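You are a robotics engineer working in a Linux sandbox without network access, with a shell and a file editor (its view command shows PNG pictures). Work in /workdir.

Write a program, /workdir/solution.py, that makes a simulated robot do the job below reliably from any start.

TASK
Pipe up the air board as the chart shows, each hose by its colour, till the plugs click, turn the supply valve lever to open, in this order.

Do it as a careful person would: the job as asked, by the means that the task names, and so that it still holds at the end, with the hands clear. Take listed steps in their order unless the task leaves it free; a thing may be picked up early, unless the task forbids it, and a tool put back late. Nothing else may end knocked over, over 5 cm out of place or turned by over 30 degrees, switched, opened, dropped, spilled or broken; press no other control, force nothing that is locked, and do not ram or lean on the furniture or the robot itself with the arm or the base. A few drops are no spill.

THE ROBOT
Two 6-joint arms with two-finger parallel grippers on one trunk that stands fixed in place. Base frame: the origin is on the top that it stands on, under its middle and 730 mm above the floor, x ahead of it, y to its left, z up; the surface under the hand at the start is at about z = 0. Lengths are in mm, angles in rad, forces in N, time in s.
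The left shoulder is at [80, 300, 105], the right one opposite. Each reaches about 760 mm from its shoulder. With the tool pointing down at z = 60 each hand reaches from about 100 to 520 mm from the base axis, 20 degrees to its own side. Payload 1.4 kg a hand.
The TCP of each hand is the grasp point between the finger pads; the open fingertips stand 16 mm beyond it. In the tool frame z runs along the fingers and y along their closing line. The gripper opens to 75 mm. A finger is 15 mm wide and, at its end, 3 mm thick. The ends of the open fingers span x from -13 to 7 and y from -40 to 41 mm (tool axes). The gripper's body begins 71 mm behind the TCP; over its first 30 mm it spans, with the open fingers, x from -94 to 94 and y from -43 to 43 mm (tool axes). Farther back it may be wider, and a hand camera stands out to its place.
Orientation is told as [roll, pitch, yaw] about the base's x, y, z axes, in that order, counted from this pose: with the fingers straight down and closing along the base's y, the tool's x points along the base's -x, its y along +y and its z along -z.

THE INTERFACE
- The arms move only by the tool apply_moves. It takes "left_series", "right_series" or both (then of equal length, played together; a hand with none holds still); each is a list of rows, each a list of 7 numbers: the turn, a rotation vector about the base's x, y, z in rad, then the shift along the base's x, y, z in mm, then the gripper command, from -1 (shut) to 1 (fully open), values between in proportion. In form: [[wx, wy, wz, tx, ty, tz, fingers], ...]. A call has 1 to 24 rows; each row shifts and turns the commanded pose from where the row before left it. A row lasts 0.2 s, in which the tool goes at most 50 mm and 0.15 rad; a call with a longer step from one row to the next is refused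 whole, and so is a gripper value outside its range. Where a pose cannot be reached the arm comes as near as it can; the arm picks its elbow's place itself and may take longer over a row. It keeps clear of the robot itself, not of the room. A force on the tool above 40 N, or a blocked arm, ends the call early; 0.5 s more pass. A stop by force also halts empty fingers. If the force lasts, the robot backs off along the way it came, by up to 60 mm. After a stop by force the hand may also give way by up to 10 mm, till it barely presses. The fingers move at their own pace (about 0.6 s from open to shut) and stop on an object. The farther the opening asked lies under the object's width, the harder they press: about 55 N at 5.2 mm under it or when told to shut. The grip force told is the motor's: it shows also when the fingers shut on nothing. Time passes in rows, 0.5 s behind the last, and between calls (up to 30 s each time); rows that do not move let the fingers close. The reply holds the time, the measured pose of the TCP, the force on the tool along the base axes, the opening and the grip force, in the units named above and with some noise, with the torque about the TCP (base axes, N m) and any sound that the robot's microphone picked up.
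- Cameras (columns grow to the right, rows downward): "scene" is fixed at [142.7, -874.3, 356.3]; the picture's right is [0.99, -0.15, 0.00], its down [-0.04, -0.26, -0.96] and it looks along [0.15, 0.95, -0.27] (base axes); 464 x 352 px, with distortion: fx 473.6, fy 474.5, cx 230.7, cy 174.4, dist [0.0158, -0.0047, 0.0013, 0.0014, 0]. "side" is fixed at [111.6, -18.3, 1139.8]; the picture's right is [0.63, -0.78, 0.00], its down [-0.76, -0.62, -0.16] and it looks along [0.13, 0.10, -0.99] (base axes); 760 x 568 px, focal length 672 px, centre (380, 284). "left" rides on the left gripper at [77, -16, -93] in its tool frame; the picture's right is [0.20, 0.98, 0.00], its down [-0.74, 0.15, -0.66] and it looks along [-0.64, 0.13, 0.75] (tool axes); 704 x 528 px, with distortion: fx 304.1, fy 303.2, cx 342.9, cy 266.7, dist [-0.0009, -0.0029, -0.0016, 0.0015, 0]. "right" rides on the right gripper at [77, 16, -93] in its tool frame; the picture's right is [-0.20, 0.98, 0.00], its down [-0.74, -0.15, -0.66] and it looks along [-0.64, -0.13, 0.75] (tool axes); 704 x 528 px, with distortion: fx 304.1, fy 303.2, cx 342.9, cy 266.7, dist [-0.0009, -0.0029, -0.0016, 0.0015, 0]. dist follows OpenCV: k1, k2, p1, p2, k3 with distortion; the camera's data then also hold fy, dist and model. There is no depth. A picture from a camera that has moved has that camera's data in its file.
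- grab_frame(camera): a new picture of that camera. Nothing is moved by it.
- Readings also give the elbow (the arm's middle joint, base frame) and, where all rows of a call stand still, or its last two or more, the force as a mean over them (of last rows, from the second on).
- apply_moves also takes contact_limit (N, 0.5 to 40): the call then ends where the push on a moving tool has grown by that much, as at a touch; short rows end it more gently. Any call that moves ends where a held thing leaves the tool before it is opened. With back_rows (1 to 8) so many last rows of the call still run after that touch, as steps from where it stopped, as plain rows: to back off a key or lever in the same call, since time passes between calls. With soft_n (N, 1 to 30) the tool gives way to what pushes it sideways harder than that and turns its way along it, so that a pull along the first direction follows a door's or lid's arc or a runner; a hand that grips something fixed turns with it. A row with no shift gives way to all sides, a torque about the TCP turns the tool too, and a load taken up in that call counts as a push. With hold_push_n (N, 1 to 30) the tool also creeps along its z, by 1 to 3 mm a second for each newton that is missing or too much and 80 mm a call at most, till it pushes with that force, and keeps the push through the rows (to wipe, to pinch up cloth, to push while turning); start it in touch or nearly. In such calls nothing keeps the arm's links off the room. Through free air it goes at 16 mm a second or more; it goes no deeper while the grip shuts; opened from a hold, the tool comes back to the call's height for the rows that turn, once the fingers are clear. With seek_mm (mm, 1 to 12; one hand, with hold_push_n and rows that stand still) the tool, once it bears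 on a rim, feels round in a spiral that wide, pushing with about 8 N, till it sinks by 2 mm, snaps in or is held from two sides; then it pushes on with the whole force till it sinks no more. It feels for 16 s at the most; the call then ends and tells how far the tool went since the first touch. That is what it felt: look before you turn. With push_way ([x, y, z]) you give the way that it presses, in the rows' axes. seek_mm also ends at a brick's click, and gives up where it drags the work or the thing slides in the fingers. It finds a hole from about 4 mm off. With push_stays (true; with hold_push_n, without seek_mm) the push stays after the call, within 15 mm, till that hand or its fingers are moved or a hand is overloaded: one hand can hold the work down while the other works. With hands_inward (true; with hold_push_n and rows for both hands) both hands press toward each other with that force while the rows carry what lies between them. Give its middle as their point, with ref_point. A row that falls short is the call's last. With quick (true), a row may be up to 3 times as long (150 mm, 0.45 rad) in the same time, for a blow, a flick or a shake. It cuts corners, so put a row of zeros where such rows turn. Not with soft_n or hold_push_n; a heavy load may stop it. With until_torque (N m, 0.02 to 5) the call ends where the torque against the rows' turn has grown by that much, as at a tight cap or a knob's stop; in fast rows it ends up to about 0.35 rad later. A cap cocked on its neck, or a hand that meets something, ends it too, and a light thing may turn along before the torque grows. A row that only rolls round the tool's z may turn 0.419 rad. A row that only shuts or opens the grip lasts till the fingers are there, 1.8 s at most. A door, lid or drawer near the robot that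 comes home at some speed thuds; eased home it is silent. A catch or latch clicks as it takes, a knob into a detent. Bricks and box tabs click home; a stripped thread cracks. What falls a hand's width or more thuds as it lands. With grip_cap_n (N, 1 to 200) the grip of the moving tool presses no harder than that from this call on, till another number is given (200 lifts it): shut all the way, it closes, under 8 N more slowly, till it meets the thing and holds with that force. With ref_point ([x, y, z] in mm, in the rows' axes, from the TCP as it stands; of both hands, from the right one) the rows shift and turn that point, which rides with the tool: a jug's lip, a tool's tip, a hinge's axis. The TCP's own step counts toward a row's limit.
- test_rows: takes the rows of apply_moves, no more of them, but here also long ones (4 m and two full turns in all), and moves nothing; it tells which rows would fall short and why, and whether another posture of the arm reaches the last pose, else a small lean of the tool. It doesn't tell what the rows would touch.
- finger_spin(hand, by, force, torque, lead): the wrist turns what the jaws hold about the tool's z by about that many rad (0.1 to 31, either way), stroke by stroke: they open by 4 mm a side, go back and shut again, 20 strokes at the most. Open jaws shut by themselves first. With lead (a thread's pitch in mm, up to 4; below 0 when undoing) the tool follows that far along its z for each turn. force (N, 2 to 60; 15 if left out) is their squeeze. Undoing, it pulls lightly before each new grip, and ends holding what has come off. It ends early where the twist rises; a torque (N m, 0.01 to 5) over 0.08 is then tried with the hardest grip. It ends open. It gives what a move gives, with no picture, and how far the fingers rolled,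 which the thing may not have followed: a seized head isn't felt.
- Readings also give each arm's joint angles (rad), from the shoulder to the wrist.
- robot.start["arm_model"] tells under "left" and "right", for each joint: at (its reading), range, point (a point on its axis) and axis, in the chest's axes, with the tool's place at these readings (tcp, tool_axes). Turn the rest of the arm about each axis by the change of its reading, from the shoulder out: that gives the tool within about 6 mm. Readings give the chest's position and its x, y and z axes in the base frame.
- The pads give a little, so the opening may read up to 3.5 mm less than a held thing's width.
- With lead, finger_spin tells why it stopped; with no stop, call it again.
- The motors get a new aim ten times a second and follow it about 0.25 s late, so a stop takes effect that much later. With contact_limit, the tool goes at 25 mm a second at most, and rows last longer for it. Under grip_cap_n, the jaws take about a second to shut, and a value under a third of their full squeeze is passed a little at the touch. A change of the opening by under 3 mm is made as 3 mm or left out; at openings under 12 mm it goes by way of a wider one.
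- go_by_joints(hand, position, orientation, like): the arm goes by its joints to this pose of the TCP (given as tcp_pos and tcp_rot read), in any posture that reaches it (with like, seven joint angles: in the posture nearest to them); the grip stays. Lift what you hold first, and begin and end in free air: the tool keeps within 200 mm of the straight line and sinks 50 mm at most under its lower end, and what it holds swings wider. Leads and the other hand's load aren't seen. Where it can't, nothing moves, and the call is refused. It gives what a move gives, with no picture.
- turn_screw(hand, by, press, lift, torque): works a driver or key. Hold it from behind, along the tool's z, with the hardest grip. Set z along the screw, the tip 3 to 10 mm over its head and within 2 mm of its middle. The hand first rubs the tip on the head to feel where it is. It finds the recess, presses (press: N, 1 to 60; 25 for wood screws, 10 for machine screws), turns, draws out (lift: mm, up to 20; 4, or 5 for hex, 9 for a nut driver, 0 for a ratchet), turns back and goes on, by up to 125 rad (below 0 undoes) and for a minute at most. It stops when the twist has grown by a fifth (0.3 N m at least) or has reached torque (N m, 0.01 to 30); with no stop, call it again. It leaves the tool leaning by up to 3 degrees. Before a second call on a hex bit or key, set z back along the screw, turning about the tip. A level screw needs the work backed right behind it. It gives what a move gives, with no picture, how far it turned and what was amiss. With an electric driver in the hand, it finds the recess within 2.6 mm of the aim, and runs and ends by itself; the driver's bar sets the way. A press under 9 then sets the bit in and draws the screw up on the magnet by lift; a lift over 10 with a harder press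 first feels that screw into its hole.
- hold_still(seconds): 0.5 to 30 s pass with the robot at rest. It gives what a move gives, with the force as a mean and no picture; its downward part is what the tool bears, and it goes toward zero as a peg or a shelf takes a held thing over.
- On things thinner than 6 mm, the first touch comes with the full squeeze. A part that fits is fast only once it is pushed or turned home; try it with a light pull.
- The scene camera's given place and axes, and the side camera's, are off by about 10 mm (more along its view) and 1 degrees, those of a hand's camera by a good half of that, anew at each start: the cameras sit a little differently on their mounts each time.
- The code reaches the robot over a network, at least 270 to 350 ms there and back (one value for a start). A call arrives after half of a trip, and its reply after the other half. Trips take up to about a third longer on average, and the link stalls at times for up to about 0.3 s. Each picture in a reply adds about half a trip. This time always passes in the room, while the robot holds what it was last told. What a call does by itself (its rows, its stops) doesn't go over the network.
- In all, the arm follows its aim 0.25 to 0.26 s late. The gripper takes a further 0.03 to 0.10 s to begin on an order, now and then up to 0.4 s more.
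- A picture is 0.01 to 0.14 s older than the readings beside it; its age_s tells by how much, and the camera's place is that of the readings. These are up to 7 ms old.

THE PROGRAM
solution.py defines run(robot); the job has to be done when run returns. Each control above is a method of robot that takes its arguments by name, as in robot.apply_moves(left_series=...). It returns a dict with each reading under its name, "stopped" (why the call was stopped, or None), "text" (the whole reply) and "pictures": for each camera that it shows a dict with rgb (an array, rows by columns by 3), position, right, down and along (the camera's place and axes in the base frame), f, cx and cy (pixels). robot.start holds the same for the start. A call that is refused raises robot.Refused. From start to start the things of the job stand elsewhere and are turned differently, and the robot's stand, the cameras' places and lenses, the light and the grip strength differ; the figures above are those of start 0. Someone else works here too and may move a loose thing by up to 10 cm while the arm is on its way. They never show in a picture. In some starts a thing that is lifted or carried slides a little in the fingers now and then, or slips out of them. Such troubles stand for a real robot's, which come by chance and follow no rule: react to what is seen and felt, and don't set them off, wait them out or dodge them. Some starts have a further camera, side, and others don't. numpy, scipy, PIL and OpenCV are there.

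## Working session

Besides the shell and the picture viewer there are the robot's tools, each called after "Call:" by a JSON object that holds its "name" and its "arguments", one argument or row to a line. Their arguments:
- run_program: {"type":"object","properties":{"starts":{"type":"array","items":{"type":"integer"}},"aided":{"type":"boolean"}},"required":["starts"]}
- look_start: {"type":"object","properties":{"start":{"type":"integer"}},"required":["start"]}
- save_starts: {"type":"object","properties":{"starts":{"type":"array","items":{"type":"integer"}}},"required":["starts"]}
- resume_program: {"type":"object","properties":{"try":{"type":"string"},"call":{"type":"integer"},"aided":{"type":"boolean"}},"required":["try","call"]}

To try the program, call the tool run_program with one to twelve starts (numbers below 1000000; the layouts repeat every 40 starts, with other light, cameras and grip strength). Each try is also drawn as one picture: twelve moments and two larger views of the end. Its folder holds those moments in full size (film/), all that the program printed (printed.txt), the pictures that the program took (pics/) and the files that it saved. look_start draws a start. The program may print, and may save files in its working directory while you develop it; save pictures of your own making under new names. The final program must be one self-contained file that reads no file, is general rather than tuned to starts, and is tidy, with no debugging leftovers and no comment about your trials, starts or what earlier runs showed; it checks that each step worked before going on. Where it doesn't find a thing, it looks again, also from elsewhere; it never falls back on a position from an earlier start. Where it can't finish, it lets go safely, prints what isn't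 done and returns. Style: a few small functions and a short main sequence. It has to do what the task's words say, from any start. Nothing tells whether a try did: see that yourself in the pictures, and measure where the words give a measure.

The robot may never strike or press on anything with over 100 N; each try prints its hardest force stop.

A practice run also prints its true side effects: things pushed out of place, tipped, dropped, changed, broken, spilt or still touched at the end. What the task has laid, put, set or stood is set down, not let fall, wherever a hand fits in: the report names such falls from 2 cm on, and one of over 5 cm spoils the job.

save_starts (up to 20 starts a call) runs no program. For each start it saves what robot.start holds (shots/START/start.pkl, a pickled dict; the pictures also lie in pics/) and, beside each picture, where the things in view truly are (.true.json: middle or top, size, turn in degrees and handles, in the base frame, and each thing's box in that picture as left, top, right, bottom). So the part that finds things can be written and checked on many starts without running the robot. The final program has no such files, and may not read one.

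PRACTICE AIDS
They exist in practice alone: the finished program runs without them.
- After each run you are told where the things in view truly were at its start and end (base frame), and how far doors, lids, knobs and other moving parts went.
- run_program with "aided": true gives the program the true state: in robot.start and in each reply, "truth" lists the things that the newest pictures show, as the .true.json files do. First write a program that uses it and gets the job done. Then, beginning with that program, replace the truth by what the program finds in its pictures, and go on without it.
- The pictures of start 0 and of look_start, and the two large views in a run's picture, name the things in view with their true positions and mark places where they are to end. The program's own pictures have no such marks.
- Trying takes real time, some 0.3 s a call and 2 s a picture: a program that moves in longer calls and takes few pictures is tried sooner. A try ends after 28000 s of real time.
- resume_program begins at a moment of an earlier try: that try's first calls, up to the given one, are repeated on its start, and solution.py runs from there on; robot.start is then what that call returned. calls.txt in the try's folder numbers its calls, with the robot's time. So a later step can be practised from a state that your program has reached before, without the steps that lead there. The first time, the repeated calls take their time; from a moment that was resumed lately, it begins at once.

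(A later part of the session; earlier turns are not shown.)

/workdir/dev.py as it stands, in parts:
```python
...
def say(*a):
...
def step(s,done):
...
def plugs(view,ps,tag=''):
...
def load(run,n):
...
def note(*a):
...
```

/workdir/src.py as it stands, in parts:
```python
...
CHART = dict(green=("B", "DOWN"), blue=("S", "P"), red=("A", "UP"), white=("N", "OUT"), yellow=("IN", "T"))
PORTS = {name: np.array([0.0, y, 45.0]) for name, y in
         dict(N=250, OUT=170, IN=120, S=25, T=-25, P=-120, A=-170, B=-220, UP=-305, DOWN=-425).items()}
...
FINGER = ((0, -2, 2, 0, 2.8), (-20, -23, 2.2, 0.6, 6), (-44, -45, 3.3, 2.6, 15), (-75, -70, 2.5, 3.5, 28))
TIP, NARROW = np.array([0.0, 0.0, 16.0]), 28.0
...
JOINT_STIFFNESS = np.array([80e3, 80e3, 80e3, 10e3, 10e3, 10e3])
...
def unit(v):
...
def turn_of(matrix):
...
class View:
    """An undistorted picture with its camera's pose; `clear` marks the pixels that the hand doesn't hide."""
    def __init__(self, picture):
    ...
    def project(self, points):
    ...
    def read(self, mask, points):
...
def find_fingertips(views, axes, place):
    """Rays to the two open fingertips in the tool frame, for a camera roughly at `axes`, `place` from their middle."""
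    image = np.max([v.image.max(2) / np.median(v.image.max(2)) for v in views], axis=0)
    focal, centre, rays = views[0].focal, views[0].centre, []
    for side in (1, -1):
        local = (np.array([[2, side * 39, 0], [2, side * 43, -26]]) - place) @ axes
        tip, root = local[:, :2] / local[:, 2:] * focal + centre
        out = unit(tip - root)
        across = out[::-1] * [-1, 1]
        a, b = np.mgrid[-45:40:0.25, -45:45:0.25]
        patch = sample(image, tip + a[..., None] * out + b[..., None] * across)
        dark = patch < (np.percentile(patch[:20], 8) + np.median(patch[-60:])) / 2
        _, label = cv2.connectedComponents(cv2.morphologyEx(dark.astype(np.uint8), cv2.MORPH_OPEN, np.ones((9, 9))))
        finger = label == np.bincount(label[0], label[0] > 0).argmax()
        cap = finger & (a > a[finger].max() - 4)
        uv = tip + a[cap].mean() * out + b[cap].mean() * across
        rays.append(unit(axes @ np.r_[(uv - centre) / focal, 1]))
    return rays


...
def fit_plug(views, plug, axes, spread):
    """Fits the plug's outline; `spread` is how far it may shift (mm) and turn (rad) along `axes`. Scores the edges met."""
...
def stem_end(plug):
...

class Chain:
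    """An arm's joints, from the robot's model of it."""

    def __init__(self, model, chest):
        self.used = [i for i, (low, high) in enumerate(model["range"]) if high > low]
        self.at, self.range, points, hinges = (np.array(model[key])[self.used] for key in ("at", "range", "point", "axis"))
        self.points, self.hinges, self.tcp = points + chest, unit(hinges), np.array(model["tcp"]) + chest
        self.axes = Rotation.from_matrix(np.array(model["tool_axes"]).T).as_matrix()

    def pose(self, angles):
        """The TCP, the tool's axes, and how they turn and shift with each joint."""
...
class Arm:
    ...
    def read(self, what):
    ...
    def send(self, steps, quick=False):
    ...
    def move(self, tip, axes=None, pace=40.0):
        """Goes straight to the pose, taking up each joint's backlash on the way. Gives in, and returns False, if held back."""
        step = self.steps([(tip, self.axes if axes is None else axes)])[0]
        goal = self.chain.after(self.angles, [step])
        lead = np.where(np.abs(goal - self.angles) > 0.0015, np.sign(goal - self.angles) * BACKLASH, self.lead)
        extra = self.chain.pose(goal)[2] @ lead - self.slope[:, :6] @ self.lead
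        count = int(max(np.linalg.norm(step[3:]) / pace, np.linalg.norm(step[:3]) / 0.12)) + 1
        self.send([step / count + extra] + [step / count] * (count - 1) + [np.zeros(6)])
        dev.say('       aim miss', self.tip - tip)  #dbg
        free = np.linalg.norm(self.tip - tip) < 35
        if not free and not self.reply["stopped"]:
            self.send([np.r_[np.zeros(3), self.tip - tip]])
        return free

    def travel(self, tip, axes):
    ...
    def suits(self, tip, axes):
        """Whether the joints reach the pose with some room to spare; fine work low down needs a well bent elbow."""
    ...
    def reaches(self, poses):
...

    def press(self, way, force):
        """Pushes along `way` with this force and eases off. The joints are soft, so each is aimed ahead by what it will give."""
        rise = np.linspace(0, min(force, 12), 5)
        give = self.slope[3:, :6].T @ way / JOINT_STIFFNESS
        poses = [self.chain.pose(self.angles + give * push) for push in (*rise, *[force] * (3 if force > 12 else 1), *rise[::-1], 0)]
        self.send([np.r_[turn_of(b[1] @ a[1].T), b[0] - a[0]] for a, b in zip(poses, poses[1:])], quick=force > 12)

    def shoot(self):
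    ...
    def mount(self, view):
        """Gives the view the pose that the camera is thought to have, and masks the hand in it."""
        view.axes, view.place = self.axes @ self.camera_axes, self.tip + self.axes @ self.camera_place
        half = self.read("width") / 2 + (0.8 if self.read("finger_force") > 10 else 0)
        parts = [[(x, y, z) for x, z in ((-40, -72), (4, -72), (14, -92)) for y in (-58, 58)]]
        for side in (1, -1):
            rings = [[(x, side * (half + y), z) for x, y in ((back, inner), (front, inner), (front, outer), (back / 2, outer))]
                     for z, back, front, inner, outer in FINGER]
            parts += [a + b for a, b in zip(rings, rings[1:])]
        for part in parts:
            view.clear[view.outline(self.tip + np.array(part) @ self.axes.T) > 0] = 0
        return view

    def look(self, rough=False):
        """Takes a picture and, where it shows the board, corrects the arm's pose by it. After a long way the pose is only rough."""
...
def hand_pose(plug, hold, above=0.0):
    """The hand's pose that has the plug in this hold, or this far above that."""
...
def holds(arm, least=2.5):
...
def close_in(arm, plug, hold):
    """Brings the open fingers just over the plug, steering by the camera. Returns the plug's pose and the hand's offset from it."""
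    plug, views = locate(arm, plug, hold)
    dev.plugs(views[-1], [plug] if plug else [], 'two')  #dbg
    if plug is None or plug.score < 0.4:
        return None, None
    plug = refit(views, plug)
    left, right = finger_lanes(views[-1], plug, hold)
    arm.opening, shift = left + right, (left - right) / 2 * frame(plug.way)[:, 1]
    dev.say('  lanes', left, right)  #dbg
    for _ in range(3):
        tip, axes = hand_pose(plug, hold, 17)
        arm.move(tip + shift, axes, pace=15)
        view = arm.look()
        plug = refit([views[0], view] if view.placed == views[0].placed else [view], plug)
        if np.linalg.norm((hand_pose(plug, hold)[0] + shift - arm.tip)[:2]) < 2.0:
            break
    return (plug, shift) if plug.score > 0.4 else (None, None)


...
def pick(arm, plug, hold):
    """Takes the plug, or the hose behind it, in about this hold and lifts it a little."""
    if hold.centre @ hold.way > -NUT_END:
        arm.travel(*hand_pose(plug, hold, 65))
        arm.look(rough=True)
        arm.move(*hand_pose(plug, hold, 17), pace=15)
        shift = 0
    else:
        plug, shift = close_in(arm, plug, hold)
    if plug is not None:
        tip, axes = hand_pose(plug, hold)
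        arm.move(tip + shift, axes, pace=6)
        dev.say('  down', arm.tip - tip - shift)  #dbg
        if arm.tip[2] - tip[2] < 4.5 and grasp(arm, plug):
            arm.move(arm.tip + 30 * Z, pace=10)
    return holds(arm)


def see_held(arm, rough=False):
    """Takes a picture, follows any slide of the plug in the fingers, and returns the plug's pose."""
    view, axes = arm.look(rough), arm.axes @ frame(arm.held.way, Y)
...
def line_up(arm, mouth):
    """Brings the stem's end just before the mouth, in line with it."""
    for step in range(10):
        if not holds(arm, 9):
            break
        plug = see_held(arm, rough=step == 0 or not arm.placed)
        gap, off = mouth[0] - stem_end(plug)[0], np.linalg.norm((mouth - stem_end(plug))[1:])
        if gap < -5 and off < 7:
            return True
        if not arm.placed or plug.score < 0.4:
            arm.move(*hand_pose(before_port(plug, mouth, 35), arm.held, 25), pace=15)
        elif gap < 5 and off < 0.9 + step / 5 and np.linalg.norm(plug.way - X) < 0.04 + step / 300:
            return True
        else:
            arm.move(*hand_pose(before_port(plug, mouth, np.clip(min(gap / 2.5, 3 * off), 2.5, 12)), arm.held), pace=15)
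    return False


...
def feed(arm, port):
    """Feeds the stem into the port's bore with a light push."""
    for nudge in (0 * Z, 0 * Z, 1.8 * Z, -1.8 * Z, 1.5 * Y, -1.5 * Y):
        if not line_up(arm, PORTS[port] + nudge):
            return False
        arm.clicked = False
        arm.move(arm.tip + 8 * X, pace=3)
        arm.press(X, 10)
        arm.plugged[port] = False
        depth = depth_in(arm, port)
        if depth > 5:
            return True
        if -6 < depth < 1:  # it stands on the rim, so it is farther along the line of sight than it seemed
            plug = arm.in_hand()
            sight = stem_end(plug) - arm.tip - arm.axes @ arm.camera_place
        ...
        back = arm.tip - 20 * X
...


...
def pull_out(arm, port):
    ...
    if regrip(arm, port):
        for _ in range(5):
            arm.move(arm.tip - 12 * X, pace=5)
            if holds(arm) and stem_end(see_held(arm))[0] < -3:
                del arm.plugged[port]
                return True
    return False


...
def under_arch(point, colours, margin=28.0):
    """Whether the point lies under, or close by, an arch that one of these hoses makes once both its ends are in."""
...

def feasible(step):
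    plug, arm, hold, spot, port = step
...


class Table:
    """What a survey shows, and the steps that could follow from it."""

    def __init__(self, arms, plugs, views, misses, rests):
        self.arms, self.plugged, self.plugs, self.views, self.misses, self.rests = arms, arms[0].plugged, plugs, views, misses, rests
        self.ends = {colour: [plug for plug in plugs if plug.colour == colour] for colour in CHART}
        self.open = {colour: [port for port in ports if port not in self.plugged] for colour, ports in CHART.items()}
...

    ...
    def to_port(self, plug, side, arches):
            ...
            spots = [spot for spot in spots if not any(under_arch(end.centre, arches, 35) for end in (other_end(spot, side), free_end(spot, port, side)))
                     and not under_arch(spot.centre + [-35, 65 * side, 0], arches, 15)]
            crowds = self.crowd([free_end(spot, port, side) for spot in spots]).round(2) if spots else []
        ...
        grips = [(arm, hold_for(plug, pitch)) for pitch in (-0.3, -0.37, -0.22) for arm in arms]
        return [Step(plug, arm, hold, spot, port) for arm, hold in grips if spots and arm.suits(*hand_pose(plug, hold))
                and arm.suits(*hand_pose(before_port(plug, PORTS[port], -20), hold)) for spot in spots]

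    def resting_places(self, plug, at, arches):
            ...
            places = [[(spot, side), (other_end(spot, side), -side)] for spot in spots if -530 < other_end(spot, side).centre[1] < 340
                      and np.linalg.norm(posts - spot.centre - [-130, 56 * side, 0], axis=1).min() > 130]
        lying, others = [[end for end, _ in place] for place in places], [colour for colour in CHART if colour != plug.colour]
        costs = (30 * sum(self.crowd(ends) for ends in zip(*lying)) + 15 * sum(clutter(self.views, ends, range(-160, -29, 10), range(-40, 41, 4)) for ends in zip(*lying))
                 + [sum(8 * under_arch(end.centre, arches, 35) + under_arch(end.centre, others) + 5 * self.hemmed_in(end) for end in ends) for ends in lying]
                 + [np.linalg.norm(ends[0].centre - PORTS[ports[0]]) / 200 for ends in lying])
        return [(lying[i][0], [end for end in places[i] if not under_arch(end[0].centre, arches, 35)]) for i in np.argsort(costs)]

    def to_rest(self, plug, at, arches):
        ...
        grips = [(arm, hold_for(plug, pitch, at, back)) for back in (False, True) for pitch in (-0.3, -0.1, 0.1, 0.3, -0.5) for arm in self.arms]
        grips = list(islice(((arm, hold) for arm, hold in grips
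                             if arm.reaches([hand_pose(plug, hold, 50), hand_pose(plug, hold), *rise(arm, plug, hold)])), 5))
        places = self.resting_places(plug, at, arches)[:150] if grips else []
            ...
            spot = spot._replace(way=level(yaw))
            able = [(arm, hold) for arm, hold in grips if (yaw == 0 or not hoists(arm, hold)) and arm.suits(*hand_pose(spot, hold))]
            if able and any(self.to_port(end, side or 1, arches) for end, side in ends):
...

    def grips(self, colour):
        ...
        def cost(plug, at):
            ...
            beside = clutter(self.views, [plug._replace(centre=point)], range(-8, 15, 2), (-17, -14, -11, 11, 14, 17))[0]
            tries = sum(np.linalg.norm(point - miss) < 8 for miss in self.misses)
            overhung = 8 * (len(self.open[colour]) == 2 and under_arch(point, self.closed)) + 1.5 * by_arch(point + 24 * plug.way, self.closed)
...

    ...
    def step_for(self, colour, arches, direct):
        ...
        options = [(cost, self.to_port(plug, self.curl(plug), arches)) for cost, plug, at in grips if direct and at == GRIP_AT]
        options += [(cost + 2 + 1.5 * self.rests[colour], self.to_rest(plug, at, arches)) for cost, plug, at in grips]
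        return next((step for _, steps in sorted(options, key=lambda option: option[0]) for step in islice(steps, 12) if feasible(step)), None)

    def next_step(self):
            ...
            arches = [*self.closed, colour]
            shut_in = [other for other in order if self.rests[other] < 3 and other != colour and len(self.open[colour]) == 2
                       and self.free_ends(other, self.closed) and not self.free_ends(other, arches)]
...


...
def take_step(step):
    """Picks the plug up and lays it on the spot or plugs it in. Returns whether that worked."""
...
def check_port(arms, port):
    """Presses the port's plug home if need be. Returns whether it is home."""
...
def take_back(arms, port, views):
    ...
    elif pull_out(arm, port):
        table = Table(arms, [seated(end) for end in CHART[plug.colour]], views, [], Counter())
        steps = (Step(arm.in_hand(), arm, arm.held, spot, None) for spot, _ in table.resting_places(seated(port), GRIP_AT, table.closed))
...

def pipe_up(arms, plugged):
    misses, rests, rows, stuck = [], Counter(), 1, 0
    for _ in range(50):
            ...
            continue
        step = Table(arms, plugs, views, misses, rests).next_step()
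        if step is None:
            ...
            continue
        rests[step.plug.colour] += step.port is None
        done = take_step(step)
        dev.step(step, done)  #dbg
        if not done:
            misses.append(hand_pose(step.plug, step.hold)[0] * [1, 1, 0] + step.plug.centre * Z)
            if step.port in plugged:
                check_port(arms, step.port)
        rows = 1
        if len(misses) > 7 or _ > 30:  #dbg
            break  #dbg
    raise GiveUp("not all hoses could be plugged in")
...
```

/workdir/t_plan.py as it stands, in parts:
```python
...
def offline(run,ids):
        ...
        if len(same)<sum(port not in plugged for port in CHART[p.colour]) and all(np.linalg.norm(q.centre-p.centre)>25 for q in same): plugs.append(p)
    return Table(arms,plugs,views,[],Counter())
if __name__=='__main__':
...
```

View /workdir/v/a.png

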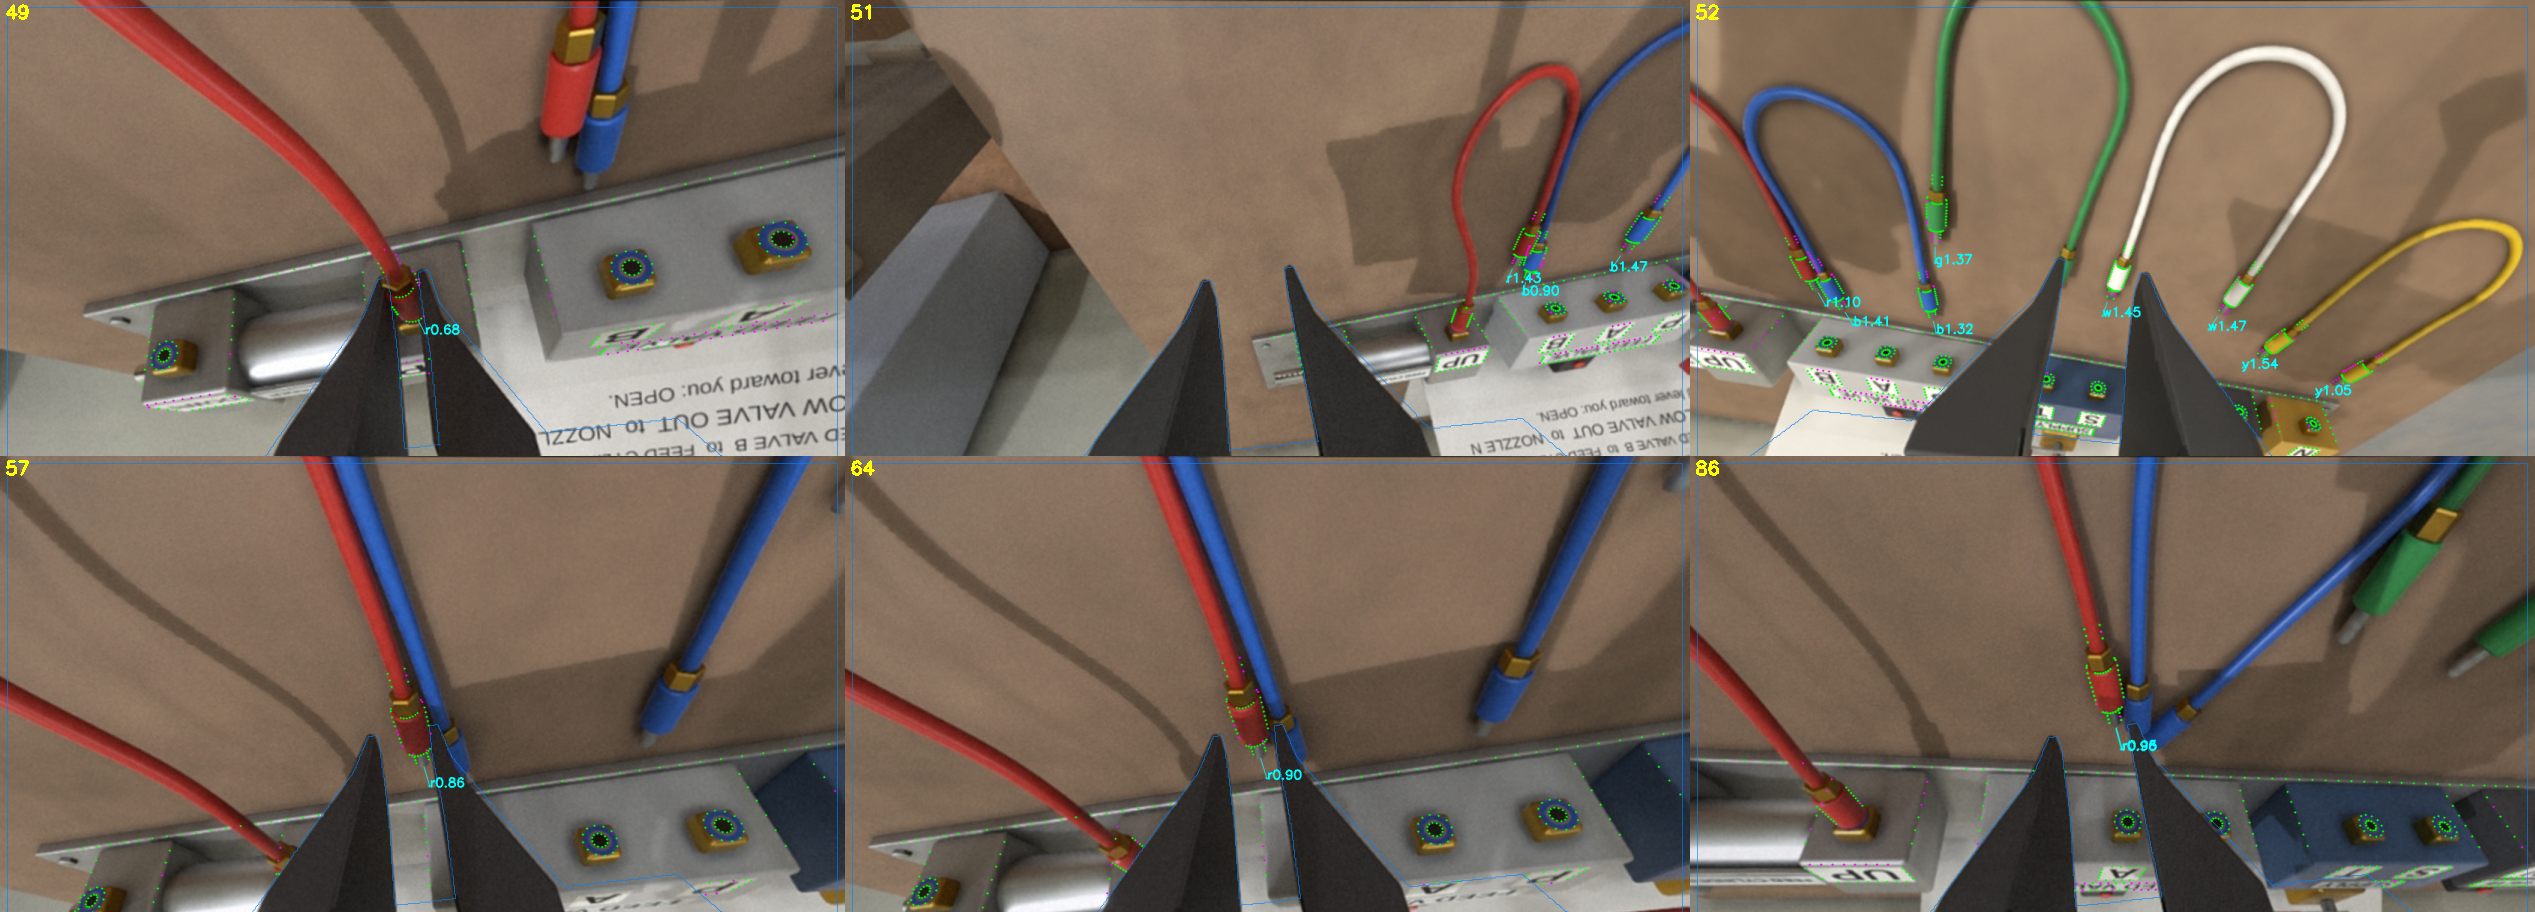

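```bash
cd /workdir && cat > fails.sh <<'E'
#!/bin/bash
# usage: fails.sh RUN_start [lines]: what led to each failed step
r=$(printf %03d ${1%_*}); f=runs/${r}_start${1#*_}/trace.txt
grep -vE "aim miss|^ *seen|covers|order|jobs" $f | sed -E 's/ +/ /g; s/\[ /[/g; s/ \{[^}]*\}//g; s/ rpy \[[^]]*\]//; s/mv . t [0-9.]+ //; s/ tip / /; s/look ([0-9]+) . (\w+).*/v\1 \2/; s/in hand (\[[^]]*\]).*stem/h \1 stem/; s/; the commanded.*//; s/stopped in row//; s/ real.*//' | grep -B${2:-9} "FAIL" | cut -c1-150
E
chmod +x fails.sh; ./fails.sh 26_15 12; ./fails.sh 26_16 10; ./fails.sh 26_18 10; ./fails.sh 26_17 12 | tail -27
```

```text
 v86 placed
 over 86 blue [-102.3 -102.0 6.8] yaw -27 tilt 3 q 0.79 ERR [1.2 -0.8 -0.0] 0
 2 [-106.6 -95.0 10.5] F [1.7 -2.8 0.6] w 20.70
 v87 placed
 over 87 blue [-102.7 -102.2 7.0] yaw -26 tilt 1 q 0.58 ERR [-15.1 3.1 0.1] 7
 2 [-107.3 -96.3 18.4] F [-0.4 2.1 -2.6] w 20.70
 v88 placed
 over 88 blue [-102.6 -102.2 6.8] yaw -25 tilt 1 q 0.55 ERR [-14.9 3.1 -0.1] 8
 4 [-104.6 -100.1 7.3] F [-0.7 1.6 3.9] w 20.40
 down [2.0 -2.9 6.8]
 2 [-104.6 -100.1 7.3] F [-1.5 2.2 3.9] w 20.40
 5 [-111.1 -93.6 80.9] F [0.9 -0.4 -1.3] w 20.70
NOTE STEP b P [-102 -102 6] -27 l p-0.30 at-6 -> [-62 -120] FAIL t=353 v88
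 3 [-41.3 -185.5 12.8] F [3.2 -3.5 0.8] w 27.70
 v102 placed
 over 102 blue [-32.6 -190.5 6.6] yaw -19 tilt 1 q 0.93 ERR [0.2 0.2 -0.3] 0
 2 [-36.7 -188.8 20.1] F [3.2 -3.4 0.1] w 27.70
 v103 placed
 over 103 blue [-32.6 -190.5 6.6] yaw -19 tilt 1 q 0.92 ERR [0.2 0.2 -0.3] -0
 5 [-37.9 -189.7 10.4] F [0.1 0.2 4.3] w 27.30
 down [0.2 -1.1 10.1]
 2 [-37.7 -190.1 8.9] F [0.1 1.3 1.2] w 22.20
 5 [-43.9 -189.2 76.5] F [-0.4 0.9 -2.2] w 22.20
NOTE STEP b S [-32 -190 6] -22 l p-0.30 at-6 -> [-80 25] FAIL t=417 v103
--
 v173 placed
 over 173 yellow [-154.7 117.2 6.5] yaw -11 tilt 0 q 0.93 ERR [1.2 -0.5 -0.5] 0
 4 [-162.5 118.6 1.2] F [-0.8 -0.5 9.3] w 25.40
 down [-1.9 0.3 0.9]
 2 [-161.9 118.0 1.1] F [-0.7 -1.8 9.2] w 11.30
 held [-8.3 0.0 -2.7] [-96.1 0.0 27.8] width 11.30
 5 [-163.9 117.8 22.4] F [1.3 0.5 -2.1] w 11.30
 5 [-163.5 119.2 85.0] F [2.1 0.2 -0.8] w 0.00 heard: thud  5 (left hand): the held thing left the tool
 2 [-163.6 119.3 84.7] F [-0.8 0.1 0.0] w 21.80
 4 [-170.8 121.3 130.0] F [0.8 0.1 -1.2] w 21.80
NOTE STEP y T [-155 118 6] -13 l p-0.30 at-6 -> [-80 -25] FAIL t=762 v173
 3 [-40.8 -224.7 15.3] F [-5.1 -2.9 -0.8] w 20.10
 v61 placed
 over 61 red [-31.1 -222.8 7.4] yaw 13 tilt -5 q 0.83 ERR [0.7 0.1 0.0] 1
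 2 [-38.0 -222.3 17.9] F [-2.5 -0.9 -1.4] w 20.10
 v62 placed
 over 62 red [-31.1 -222.8 7.4] yaw 13 tilt -6 q 0.84 ERR [0.8 0.2 -0.0] 1
 4 [-36.1 -219.2 6.8] F [-0.4 0.6 3.0] w 20.10
 down [2.0 2.4 5.0]
 2 [-36.9 -219.4 6.2] F [0.2 0.8 1.1] w 23.00
 5 [-47.7 -223.7 78.1] F [-0.1 -0.4 -2.0] w 23.00
NOTE STEP r UP [-30 -224 6] 14 r p-0.30 at-6 -> [-62 -305] FAIL t=251 v62
 over 208 yellow [-32.3 277.9 6.6] yaw -0 tilt 0 q 0.98 ERR [0.7 -0.2 -0.4] -0
 4 [-37.3 263.5 41.0] F [-9.1 -6.9 33.5] w 26.50
 v209 placed
 over 209 yellow [-32.4 277.9 6.5] yaw -0 tilt 0 q 0.98 ERR [0.6 -0.2 -0.5] -0
 4 [-44.6 251.4 48.2] F [-0.1 -0.5 1.2] w 25.50  3 (left hand): the force on the tool passed its limit at 47 N (the readings are from after the stop)
 v210 placed
 over 210 yellow [-32.4 277.9 6.5] yaw -0 tilt 0 q 0.98 ERR [0.6 -0.2 -0.5] -0
 9 [-41.0 268.9 28.7] F [-5.3 -4.8 22.7] w 26.20
 down [-2.6 -9.3 28.4]
 2 [-40.9 267.1 28.5] F [-6.3 -4.0 23.0] w 22.80
 4 [-43.9 268.7 42.1] F [0.2 -4.9 -6.3] w 22.50
 1 [-40.9 269.3 30.4] F [-0.8 -4.2 12.9] w 22.80
NOTE STEP y rest [-31 278 6] -0 l p-0.30 at-6 -> [-190 110] FAIL t=917 v210
--
 held 234 yellow [-32.7 -24.8 43.3] yaw 0 tilt -1 q 0.62 ERR [-5.7 0.2 4.3] 1
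 h [-4.1 -0.0 -5.2] stem [-5.2 -24.8 43.1]
 2 [-35.1 -24.6 37.3] F [-5.8 2.6 -0.9] w 11.20
 v235 placed
 held 235 yellow [-32.7 -24.8 43.3] yaw -0 tilt -0 q 0.64 ERR [-5.7 0.2 4.3] 1
 h [-4.1 -0.0 -5.2] stem [-5.2 -24.9 43.1]
 2 [-35.1 -24.6 37.4] F [-3.9 1.4 -1.0] w 11.20
 4 [-37.7 -29.7 25.0] F [2.3 -1.8 -0.1] w 11.20
 v236 placed
 8 [-55.6 -24.2 4.3] F [0.9 0.9 4.1] w 11.20
 2 [-58.1 -25.1 0.8] F [-0.8 0.6 3.0] w 22.20
 6 [-70.4 -25.6 79.3] F [0.1 1.1 -1.9] w 22.20
NOTE STEP y T [-163 92 11] -27 l p-0.30 at-6 -> [-80 -25] FAIL t=1057 v236
```

```bash
cd /workdir && grep -E "jobs|NOTE STEP" runs/026_start18/trace.txt | tail -18 | sed -E 's/ +/ /g; s/\[ /[/g; s/ t=.*//' | cut -c1-120; python t_why.py 26_18_15 26_18_16 26_18_17 26_18_18; python tr.py 26_17 222 226 | sed -E 's/ \{[^}]*\}//g' | grep -E "over|held|down" | cut -c1-220;  python top.py 26_18 2 0.6 14 19
```

```text
 jobs y[-75 223 6]8/1.6 y[-90 323 6]8/1.5 b[-68 -109 6]-29/1.2
NOTE STEP b P [-68 -109 6] -29 l p-0.30 at-6 -> [-62 -120] ok
 jobs y[-75 223 6]9/1.6 y[-91 322 7]8/1.5
NOTE STEP y rest [-91 322 7] 8 l p-0.30 at-6 -> [-190 50] ok
 jobs y[-144 -18 13]25/1.6 y[-186 55 7]17/1.5
NOTE STEP y rest [-186 55 7] 17 l p-0.30 at-6 -> [-190 -190] ok
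 jobs y[-187 -181 7]18/1.6 y[-142 -237 7]33/1.5
NOTE STEP y rest [-187 -181 7] 18 l p-0.30 at-6 -> [-190 50] ok
 jobs y[-184 55 6]21/1.5 y[-132 -14 7]31/1.5
NOTE STEP y rest [-184 55 6] 21 l p-0.30 at-6 -> [-190 -190] ok
 jobs y[-142 -237 7]31/1.6 y[-184 -181 7]16/1.5
NOTE STEP y rest [-184 -181 7] 16 l p-0.30 at-6 -> [-190 50] ok
 jobs y[-184 53 7]22/1.5 y[-135 -14 11]32/1.5
NOTE STEP y rest [-184 53 7] 22 l p-0.30 at-6 -> [-190 -190] ok
 jobs y[-183 -260 7]10/1.6 y[-191 -190 7]-1/1.5
NOTE STEP y T [-183 -260 7] 10 l p-0.30 at-6 -> [-80 -25] ok
 jobs y[-73 112 6]31/1.6
NOTE STEP y IN [-73 112 6] 31 l p-0.30 at-6 -> [-62 120] ok
26_18_15 y rest [-186 55 7] 17 l p-0.30 at-6 -> [-190 -190] ok ('yellow',)
   0.0 [-186.0   55.0    7.0] 17 q1.5 side -1 port steps 0 feasible 0 arms ['left']
26_18_16 y rest [-187 -181 7] 18 l p-0.30 at-6 -> [-190 50] ok ('yellow',)
   0.0 [-187.0 -181.0    7.0] 18 q1.6 side -1 port steps 0 feasible 0 arms ['left', 'right']
26_18_17 y rest [-184 55 6] 21 l p-0.30 at-6 -> [-190 -190] ok ('yellow',)
   0.0 [-184.0   55.0    6.0] 21 q1.5 side -1 port steps 0 feasible 0 arms ['left']
26_18_18 y rest [-184 -181 7] 16 l p-0.30 at-6 -> [-190 50] ok ('yellow',)
   0.0 [-184.0 -181.0    7.0] 16 q1.5 side -1 port steps 0 feasible 0 arms ['left', 'right']
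two 223 yellow [-165.8 94.4 17.0] yaw -29 tilt -9 q 0.72 ERR [1.7 -0.5 0.4] -2 over [-166.8 94.9 17.1] yaw -27 tilt -2 q 0.77 ERR [0.8 0.1 1.0] -0
aim miss [2.4 -0.8 4.7] |v224 over [-167.3 95.2 16.9] yaw -27 tilt -1 q 0.76 ERR [0.3 0.4 0.9] -0
aim miss [-1.0 -0.4 -0.6] |v225 over [-167.6 95.6 17.3] yaw -27 tilt -2 q 0.73 ERR [-0.1 0.7 1.2] -0
down [-1.3 0.3 -0.1]
held [-7.2 0.0 -4.2] [-95.5 -0.0 29.6] width 11.50
```

View /workdir/v/a.png

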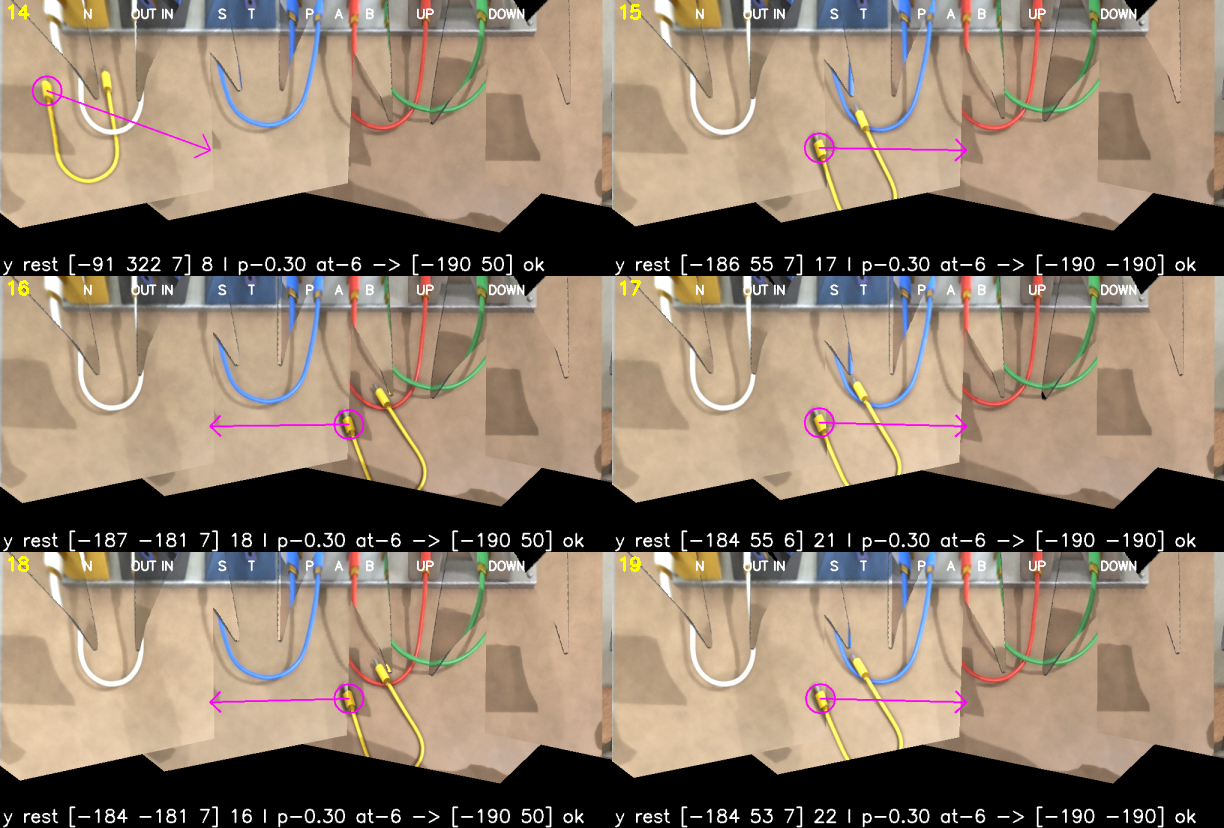

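```bash
cd /workdir && cat > t_range.py <<'E'
import re,glob,sys,numpy as np,dev,src
from src import *
dev.QUIET[0]=True
rows=[]
for f in sorted(glob.glob('runs/026_start*/trace.txt'))+['runs/024_start10/trace.txt','runs/024_start15/trace.txt']:
    run=f[:-10]; first=False
    for l in open(f):
        if re.match(r'\s+held \[',l): first=2
        m=re.match(r'\s+held (\d+) (\w+) \[(.*?)\].*q (\S+) ERR \[(.*?)\]',l)
        if m and first:
            first-=1
            if float(m[3].split()[0])>-36: continue
            v=dev.load(run,int(m[1])); p=v.plugs[-1]; e=np.array([float(x) for x in m[5].split()]); ray=unit(p.centre-v.place)
            if not v.placed or np.abs(e).max()>9: continue
            axes=np.array([ray,unit(np.cross(Z,ray)),np.cross(ray,unit(np.cross(Z,ray)))]).T
            fits=[fit_plug([v],p._replace(centre=p.centre+s*ray),axes,(5,1,1,0.1,0.1,0.05)) for s in (0,-4,4,8)]
            b=max(fits,key=lambda f:f.score)
            rows.append((run[6:]+':'+m[1],m[2][0],-e@ray,(b.centre-p.centre)@ray,p.score,b.score))
A=np.array([r[2:] for r in rows]); print(len(A),'true need mean/std',A[:,0].mean().round(2),A[:,0].std().round(2))
for c in 'rgbyw':
    s=np.array([r[1]==c for r in rows]); d=A[s,1]-A[s,0]; print(c,s.sum(),'err mean %.1f std %.1f'%(d.mean(),d.std()),'scores %.2f %.2f'%(A[s,2].mean(),A[s,3].mean()))
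for r in rows:
    if abs(r[2])>3: print(r[0],r[1],'need %.1f got %.1f  q %.2f -> %.2f'%r[2:])
E
python t_range.py
```

```text
161 true need mean/std -0.56 1.5
r 32 err mean 1.8 std 2.3 scores 0.81 0.84
g 34 err mean 1.2 std 3.2 scores 0.75 0.80
b 32 err mean 0.6 std 2.8 scores 0.74 0.80
y 30 err mean -0.5 std 2.2 scores 0.78 0.83
w 33 err mean 0.5 std 2.6 scores 0.69 0.74
26_start13:26 g need -3.2 got -1.8  q 0.65 -> 0.79
26_start17:14 r need -3.8 got -1.6  q 0.72 -> 0.74
26_start17:15 r need -3.9 got -1.8  q 0.68 -> 0.77
26_start17:226 y need 6.9 got 7.6  q 0.52 -> 0.82
26_start17:227 y need 7.1 got 6.4  q 0.63 -> 0.82
24_start10:48 w need 3.7 got -0.2  q 0.54 -> 0.67
24_start10:49 w need 3.7 got -0.6  q 0.82 -> 0.83
24_start15:15 w need -3.7 got -3.9  q 0.58 -> 0.62
24_start15:16 w need -3.4 got -3.5  q 0.65 -> 0.72
24_start15:128 g need 3.8 got 0.3  q 0.66 -> 0.87
24_start15:129 g need 4.7 got 4.9  q 0.64 -> 0.77
```

```bash
cd /workdir && cat > p2.py <<'E'
s=open('src.py').read()
def rep(a,b,n=1):
    global s
    assert s.count(a)==n,(s.count(a),a)
    s=s.replace(a,b)
rep('''        free = np.linalg.norm(self.tip - tip) < 35
        if not free and not self.reply["stopped"]:
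            self.send([np.r_[np.zeros(3), self.tip - tip]])
        return free
''','''        miss = self.tip - tip
        if np.linalg.norm(miss) > 35 and self.read("contact_force") @ unit(miss) > 10 and not self.reply["stopped"]:
            self.send([np.r_[np.zeros(3), miss]])
        return np.linalg.norm(miss) < 35
''')
rep('''    def press(self, way, force):
        """Pushes along `way` with this force and eases off. The joints are soft, so each is aimed ahead by what it will give."""
        rise = np.linspace(0, min(force, 12), 5)
        give = self.slope[3:, :6].T @ way / JOINT_STIFFNESS
        poses = [self.chain.pose(self.angles + give * push) for push in (*rise, *[force] * (3 if force > 12 else 1), *rise[::-1], 0)]
        self.send([np.r_[turn_of(b[1] @ a[1].T), b[0] - a[0]] for a, b in zip(poses, poses[1:])], quick=force > 12)
''','''    def press(self, way, force, travel=0.0):
        """Pushes along `way` with this force and eases off so much farther on. The soft joints are aimed ahead by what they give."""
        rise = np.linspace(0, min(force, 12), 5)
        give = self.slope[3:, :6].T @ way / JOINT_STIFFNESS
        poses = [self.chain.pose(self.angles + give * push) for push in (*rise, *[force] * (3 if force > 12 else 1), *rise[::-1], 0)]
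        steps = [np.r_[turn_of(b[1] @ a[1].T), b[0] - a[0]] for a, b in zip(poses, poses[1:])]
        steps[-len(rise) - 1][3:] += travel * way
        self.send(steps, quick=force > 12)
''')
rep('''        for _ in range(5):
            arm.move(arm.tip - 12 * X, pace=5)
            if holds(arm) and stem_end(see_held(arm))[0] < -3:
                del arm.plugged[port]
                return True
''','''        for force in (12, 17, 22, 27):
            arm.press(-X, force, 22)
            if holds(arm) and stem_end(see_held(arm, rough=True))[0] < -3:
                del arm.plugged[port]
                return True
''')
rep('''        for side in (1, -1):
            rings = [[(x, side * (half + y), z) for x, y in ((back, inner), (front, inner), (front, outer), (back / 2, outer))]
                     for z, back, front, inner, outer in FINGER]
            parts += [a + b for a, b in zip(rings, rings[1:])]
        for part in parts:
''','''        for part in parts + [a + b for rings in finger_rings(half) for a, b in zip(rings, rings[1:])]:
''')
rep('''        parts = [[(x, y, z) for x, z in ((-40, -72), (4, -72), (14, -92)) for y in (-58, 58)]]
        for part in parts + [''','''        palm = [(x, y, z) for x, z in ((-40, -72), (4, -72), (14, -92)) for y in (-58, 58)]
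        for part in [palm] + [''')
rep('''class Chain:
''','''def finger_rings(half):
    """For both fingers, each this far from the middle, the corners of their cross-sections."""
    return [[[(x, side * (half + y), z) for x, y in ((back, inner), (front, inner), (front, outer), (back / 2, outer))]
             for z, back, front, inner, outer in FINGER] for side in (1, -1)]


class Chain:
''')
rep('''        tip, axes = hand_pose(plug, hold, 17)
        arm.move(tip + shift, axes, pace=15)
        view = arm.look()
''','''        tip, axes = hand_pose(plug, hold, above)
        arm.move(tip + shift, axes, pace=15)
        if np.linalg.norm(arm.tip - tip - shift) > 14:
            return None, None
        view = arm.look()
''')
rep('''    for _ in range(3):
        tip, axes = hand_pose(plug, hold, above)''','''    for above in (20, 17, 17):
        tip, axes = hand_pose(plug, hold, above)''')
rep('''        arm.move(*hand_pose(plug, hold, 17), pace=15)
        shift = 0
''','''        arm.move(*hand_pose(plug, hold, 20), pace=15)
        shift = np.zeros(3)
''')
rep('''        dev.say('  down', arm.tip - tip - shift)  #dbg
''','''        dev.say('  down', arm.tip - tip - shift)  #dbg
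        short = arm.tip[2] - tip[2]
        if 4.5 < short < 11 and shift.any():  # a finger stands on what lies close beside: sweep the plug away from that
            arm.move(arm.tip + (short + 2.5) * Z, pace=6)
            for place in (arm.tip + 8 * unit(shift), tip + shift + 8 * unit(shift)):
                arm.move(place, axes, pace=6)
            dev.note('sweep', short, arm.tip[2] - tip[2])  #dbg
''')
rep('''        elif gap < 5 and off < 0.9 + step / 5''','''        elif gap < 5 + step / 2 and off < 0.9 + step / 5''')
rep('if -6 < depth < 1:','if -10 < depth < 1:')
rep('''def feasible(step):''','''def touchdown(spot, side):
    """Where that free plug first gets down to the height of the arches."""
    return np.array([max(spot.centre[0], -112) - 35, spot.centre[1] + 65 * side, 0])


def can_grip(arm, plug, hold):
    """Whether the arm reaches the plug in this hold, with the open fingers clear of the board and of the plugs seated in it."""
    tip, axes = hand_pose(plug, hold)
    rings = np.array(finger_rings(NARROW / 2))
    x, y, z = (tip + np.linspace(rings[:, :-1], rings[:, 1:], 6).reshape(-1, 3) @ axes.T).T
    front = np.where(np.any([np.abs(y - PORTS[port][1]) < 8.5 for port in arm.plugged], axis=0), -42, -1)
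    return not np.any((x > front) & (z < 53)) and arm.suits(tip, axes)


def feasible(step):''')
rep('''and not under_arch(spot.centre + [-35, 65 * side, 0], arches, 15)]''','''and not under_arch(touchdown(spot, side), arches, 15)]''')
rep('''if spots and arm.suits(*hand_pose(plug, hold))''','''if spots and can_grip(arm, plug, hold)''')
rep('''        grips = list(islice(((arm, hold) for arm, hold in grips
                             if arm.reaches(''','''        grips = list(islice(((arm, hold) for arm, hold in grips if can_grip(arm, plug, hold)
                             and arm.reaches(''')
rep('''and arm.suits(*hand_pose(spot, hold))]''','''and can_grip(arm, spot, hold)]''')
rep('''                      and np.linalg.norm(posts - spot.centre - [-130, 56 * side, 0], axis=1).min() > 130]
''','''                      and np.linalg.norm(posts - spot.centre - [-130, 56 * side, 0], axis=1).min() > 130
                      and not under_arch(touchdown(spot, side), self.closed, 24)]
''')
rep('''                 + [np.linalg.norm(ends[0].centre - PORTS[ports[0]]) / 200 for ends in lying])
''','''                 + [np.linalg.norm(ends[0].centre - PORTS[ports[0]]) / 200 for ends in lying]
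                 + [6 * sum(np.linalg.norm(ends[0].centre - rest) < 35 for rest in self.rests[plug.colour]) for ends in lying])
''')
rep('''    def __init__(self, arms, plugs, views, misses, rests):
        self.arms, self.plugged, self.plugs, self.views, self.misses, self.rests = arms, arms[0].plugged, plugs, views, misses, rests
''','''    def __init__(self, arms, plugs, views, history):
        self.arms, self.plugged, self.plugs, self.views = arms, arms[0].plugged, plugs, views
        self.misses = [hand_pose(step.plug, step.hold)[0] for step, done in history if not done]
        self.rests = {colour: [step.spot.centre for step, done in history if done and not step.port and step.plug.colour == colour]
                      for colour in CHART}
''')
rep("np.linalg.norm(point - miss) < 8","np.linalg.norm((point - miss)[:2]) < 8")
rep("1.5 * self.rests[colour]","1.5 * len(self.rests[colour])")
rep("if self.rests[other] < 3 and","if len(self.rests[other]) < 3 and")
rep("views, [], Counter())","views, [])")
rep("misses, rests, rows, stuck = [], Counter(), 1, 0","history, rows, stuck = [], 1, 0")
rep("Table(arms, plugs, views, misses, rests)","Table(arms, plugs, views, history)")
rep('''        rests[step.plug.colour] += step.port is None
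        done = take_step(step)
        dev.step(step, done)  #dbg
        if not done:
            misses.append(hand_pose(step.plug, step.hold)[0] * [1, 1, 0] + step.plug.centre * Z)
            if step.port in plugged:
                check_port(arms, step.port)
        rows = 1
        if len(misses) > 7 or _ > 30:  #dbg
''','''        history.append((step, take_step(step)))
        dev.step(*history[-1])  #dbg
        if plugged.get(step.port) is False:
            check_port(arms, step.port)
        rows = 1
        if _ > 32:  #dbg
''')
open('src.py','w').write(s)
E
python p2.py && sed -i 's/views,\[\],Counter())/views,[])/' t_plan.py && (timeout 550 python t_plan2.py 26_18_14_15_16 26_16 > /tmp/a.txt 2>&1 &  timeout 550 python t_plan2.py 26_17 > /tmp/b.txt 2>&1; wait); cat /tmp/a.txt /tmp/b.txt | sed 's/ p-0.30//; s/ p-0.3 / /; s/ at-6//g; s/\[ /[/g' | grep -E "rest|FAIL|none|rror"
```

```text
18 14 y rest [-91 322 7] 8 l -> [-190 50] ok  NEW y rest [-91 322 7] 8 l -> [-86 170] 0 0.7s
18 15 y rest [-186 55 7] 17 l -> [-190 -190] ok  NEW y rest [-186 55 7] 17 l -> [-60 210] 0 0.5s
18 16 y rest [-187 -181 7] 18 l -> [-190 50] ok  NEW y rest [-187 -181 7] 18 l -> [-60 170] 0 0.6s
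16 6 b S [-32 -190 6] -22 l -> [-80 25] FAIL  NEW b S [-32 -190 6] -22 l p-0.4 -> [-80 25] 0 0.4s
16 7 b rest [-32 -190 6] -20 l at-15 -> [-60 50] ok  NEW b S [-32 -190 6] -20 l p-0.4 -> [-80 25] 0 0.4s
16 12 y T [-155 118 6] -13 l -> [-80 -25] FAIL  NEW y T [-155 118 6] -13 l -> [-80 -25] 0 0.4s
17 3 r A [-49 -241 6] 1 r -> [-62 -170] FAIL  NEW r A [-49 -241 6] 1 r -> [-62 -170] 0 0.3s
17 4 r A [-47 -240 6] 0 r -> [-62 -170] FAIL  NEW r A [-47 -240 6] 0 r -> [-62 -170] 0 0.3s
17 5 r A [-46 -240 6] 1 r -> [-62 -170] FAIL  NEW r A [-46 -240 6] 1 r -> [-62 -170] 0 0.3s
17 6 r rest [-44 -239 7] 3 r at-50 -> [-60 -190] ok  NEW r A [-45 -239 6] 3 r -> [-62 -170] 0 0.3s
17 7 r A [-59 -188 6] 18 r -> [-62 -170] FAIL  NEW r A [-59 -188 6] 18 r -> [-62 -170] 0 0.2s
17 9 g rest [-106 -28 6] -12 r p-0.50 -> [-60 -350] ok  NEW g rest [-106 -28 6] -12 r p-0.5 -> [-60 -350] 0 0.9s
17 14 b rest [-32 -152 5] -23 l at-50 -> [-60 50] ok  NEW b rest [-58 -249 6] -30 l at-140 -> [-86 -50] 0 0.5s
17 17 y rest [-31 278 6] -0 l -> [-190 110] FAIL  NEW y rest [-31 278 6] -0 l p-0.5 at-15 -> [-190 90] 0 0.4s
17 18 y rest [-32 285 6] 6 l at-80 -> [-190 110] ok  NEW y rest [-32 285 6] 6 l at-80 -> [-190 90] 0 0.4s
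17 19 y T [-163 92 11] -27 l -> [-80 -25] FAIL  NEW y rest [-163 92 11] -27 l -> [-60 170] 0 0.5s
```

```bash
cd /workdir && python - <<'E'
import pickle,cv2,numpy as np,src,glob
for n in (18,12,35,36,0):
    s=pickle.load(open(f'shots/{n}/start.pkl','rb'))
    if 'side' in s['pictures']: break
v=src.View(s['pictures']['side']); xs,ys=np.mgrid[480:-140:-1.0,560:-560:-1.0]
uv=v.project(np.stack([xs,ys,0*xs],-1)).astype(np.float32); im=cv2.remap(v.rgb,uv[...,0],uv[...,1],1)[:,:,::-1].copy()
for x,y in ((80,300),(80,-300),(0,0)):
    for r in (60,95,130): cv2.circle(im,(560-y,480-x),r,(255,0,255),1)
cv2.imwrite('v/a.png',im); print(n, s['arm_model']['left']['point'][0])
E
```

```text
18 [60.0, 300.0, -40.9]
```

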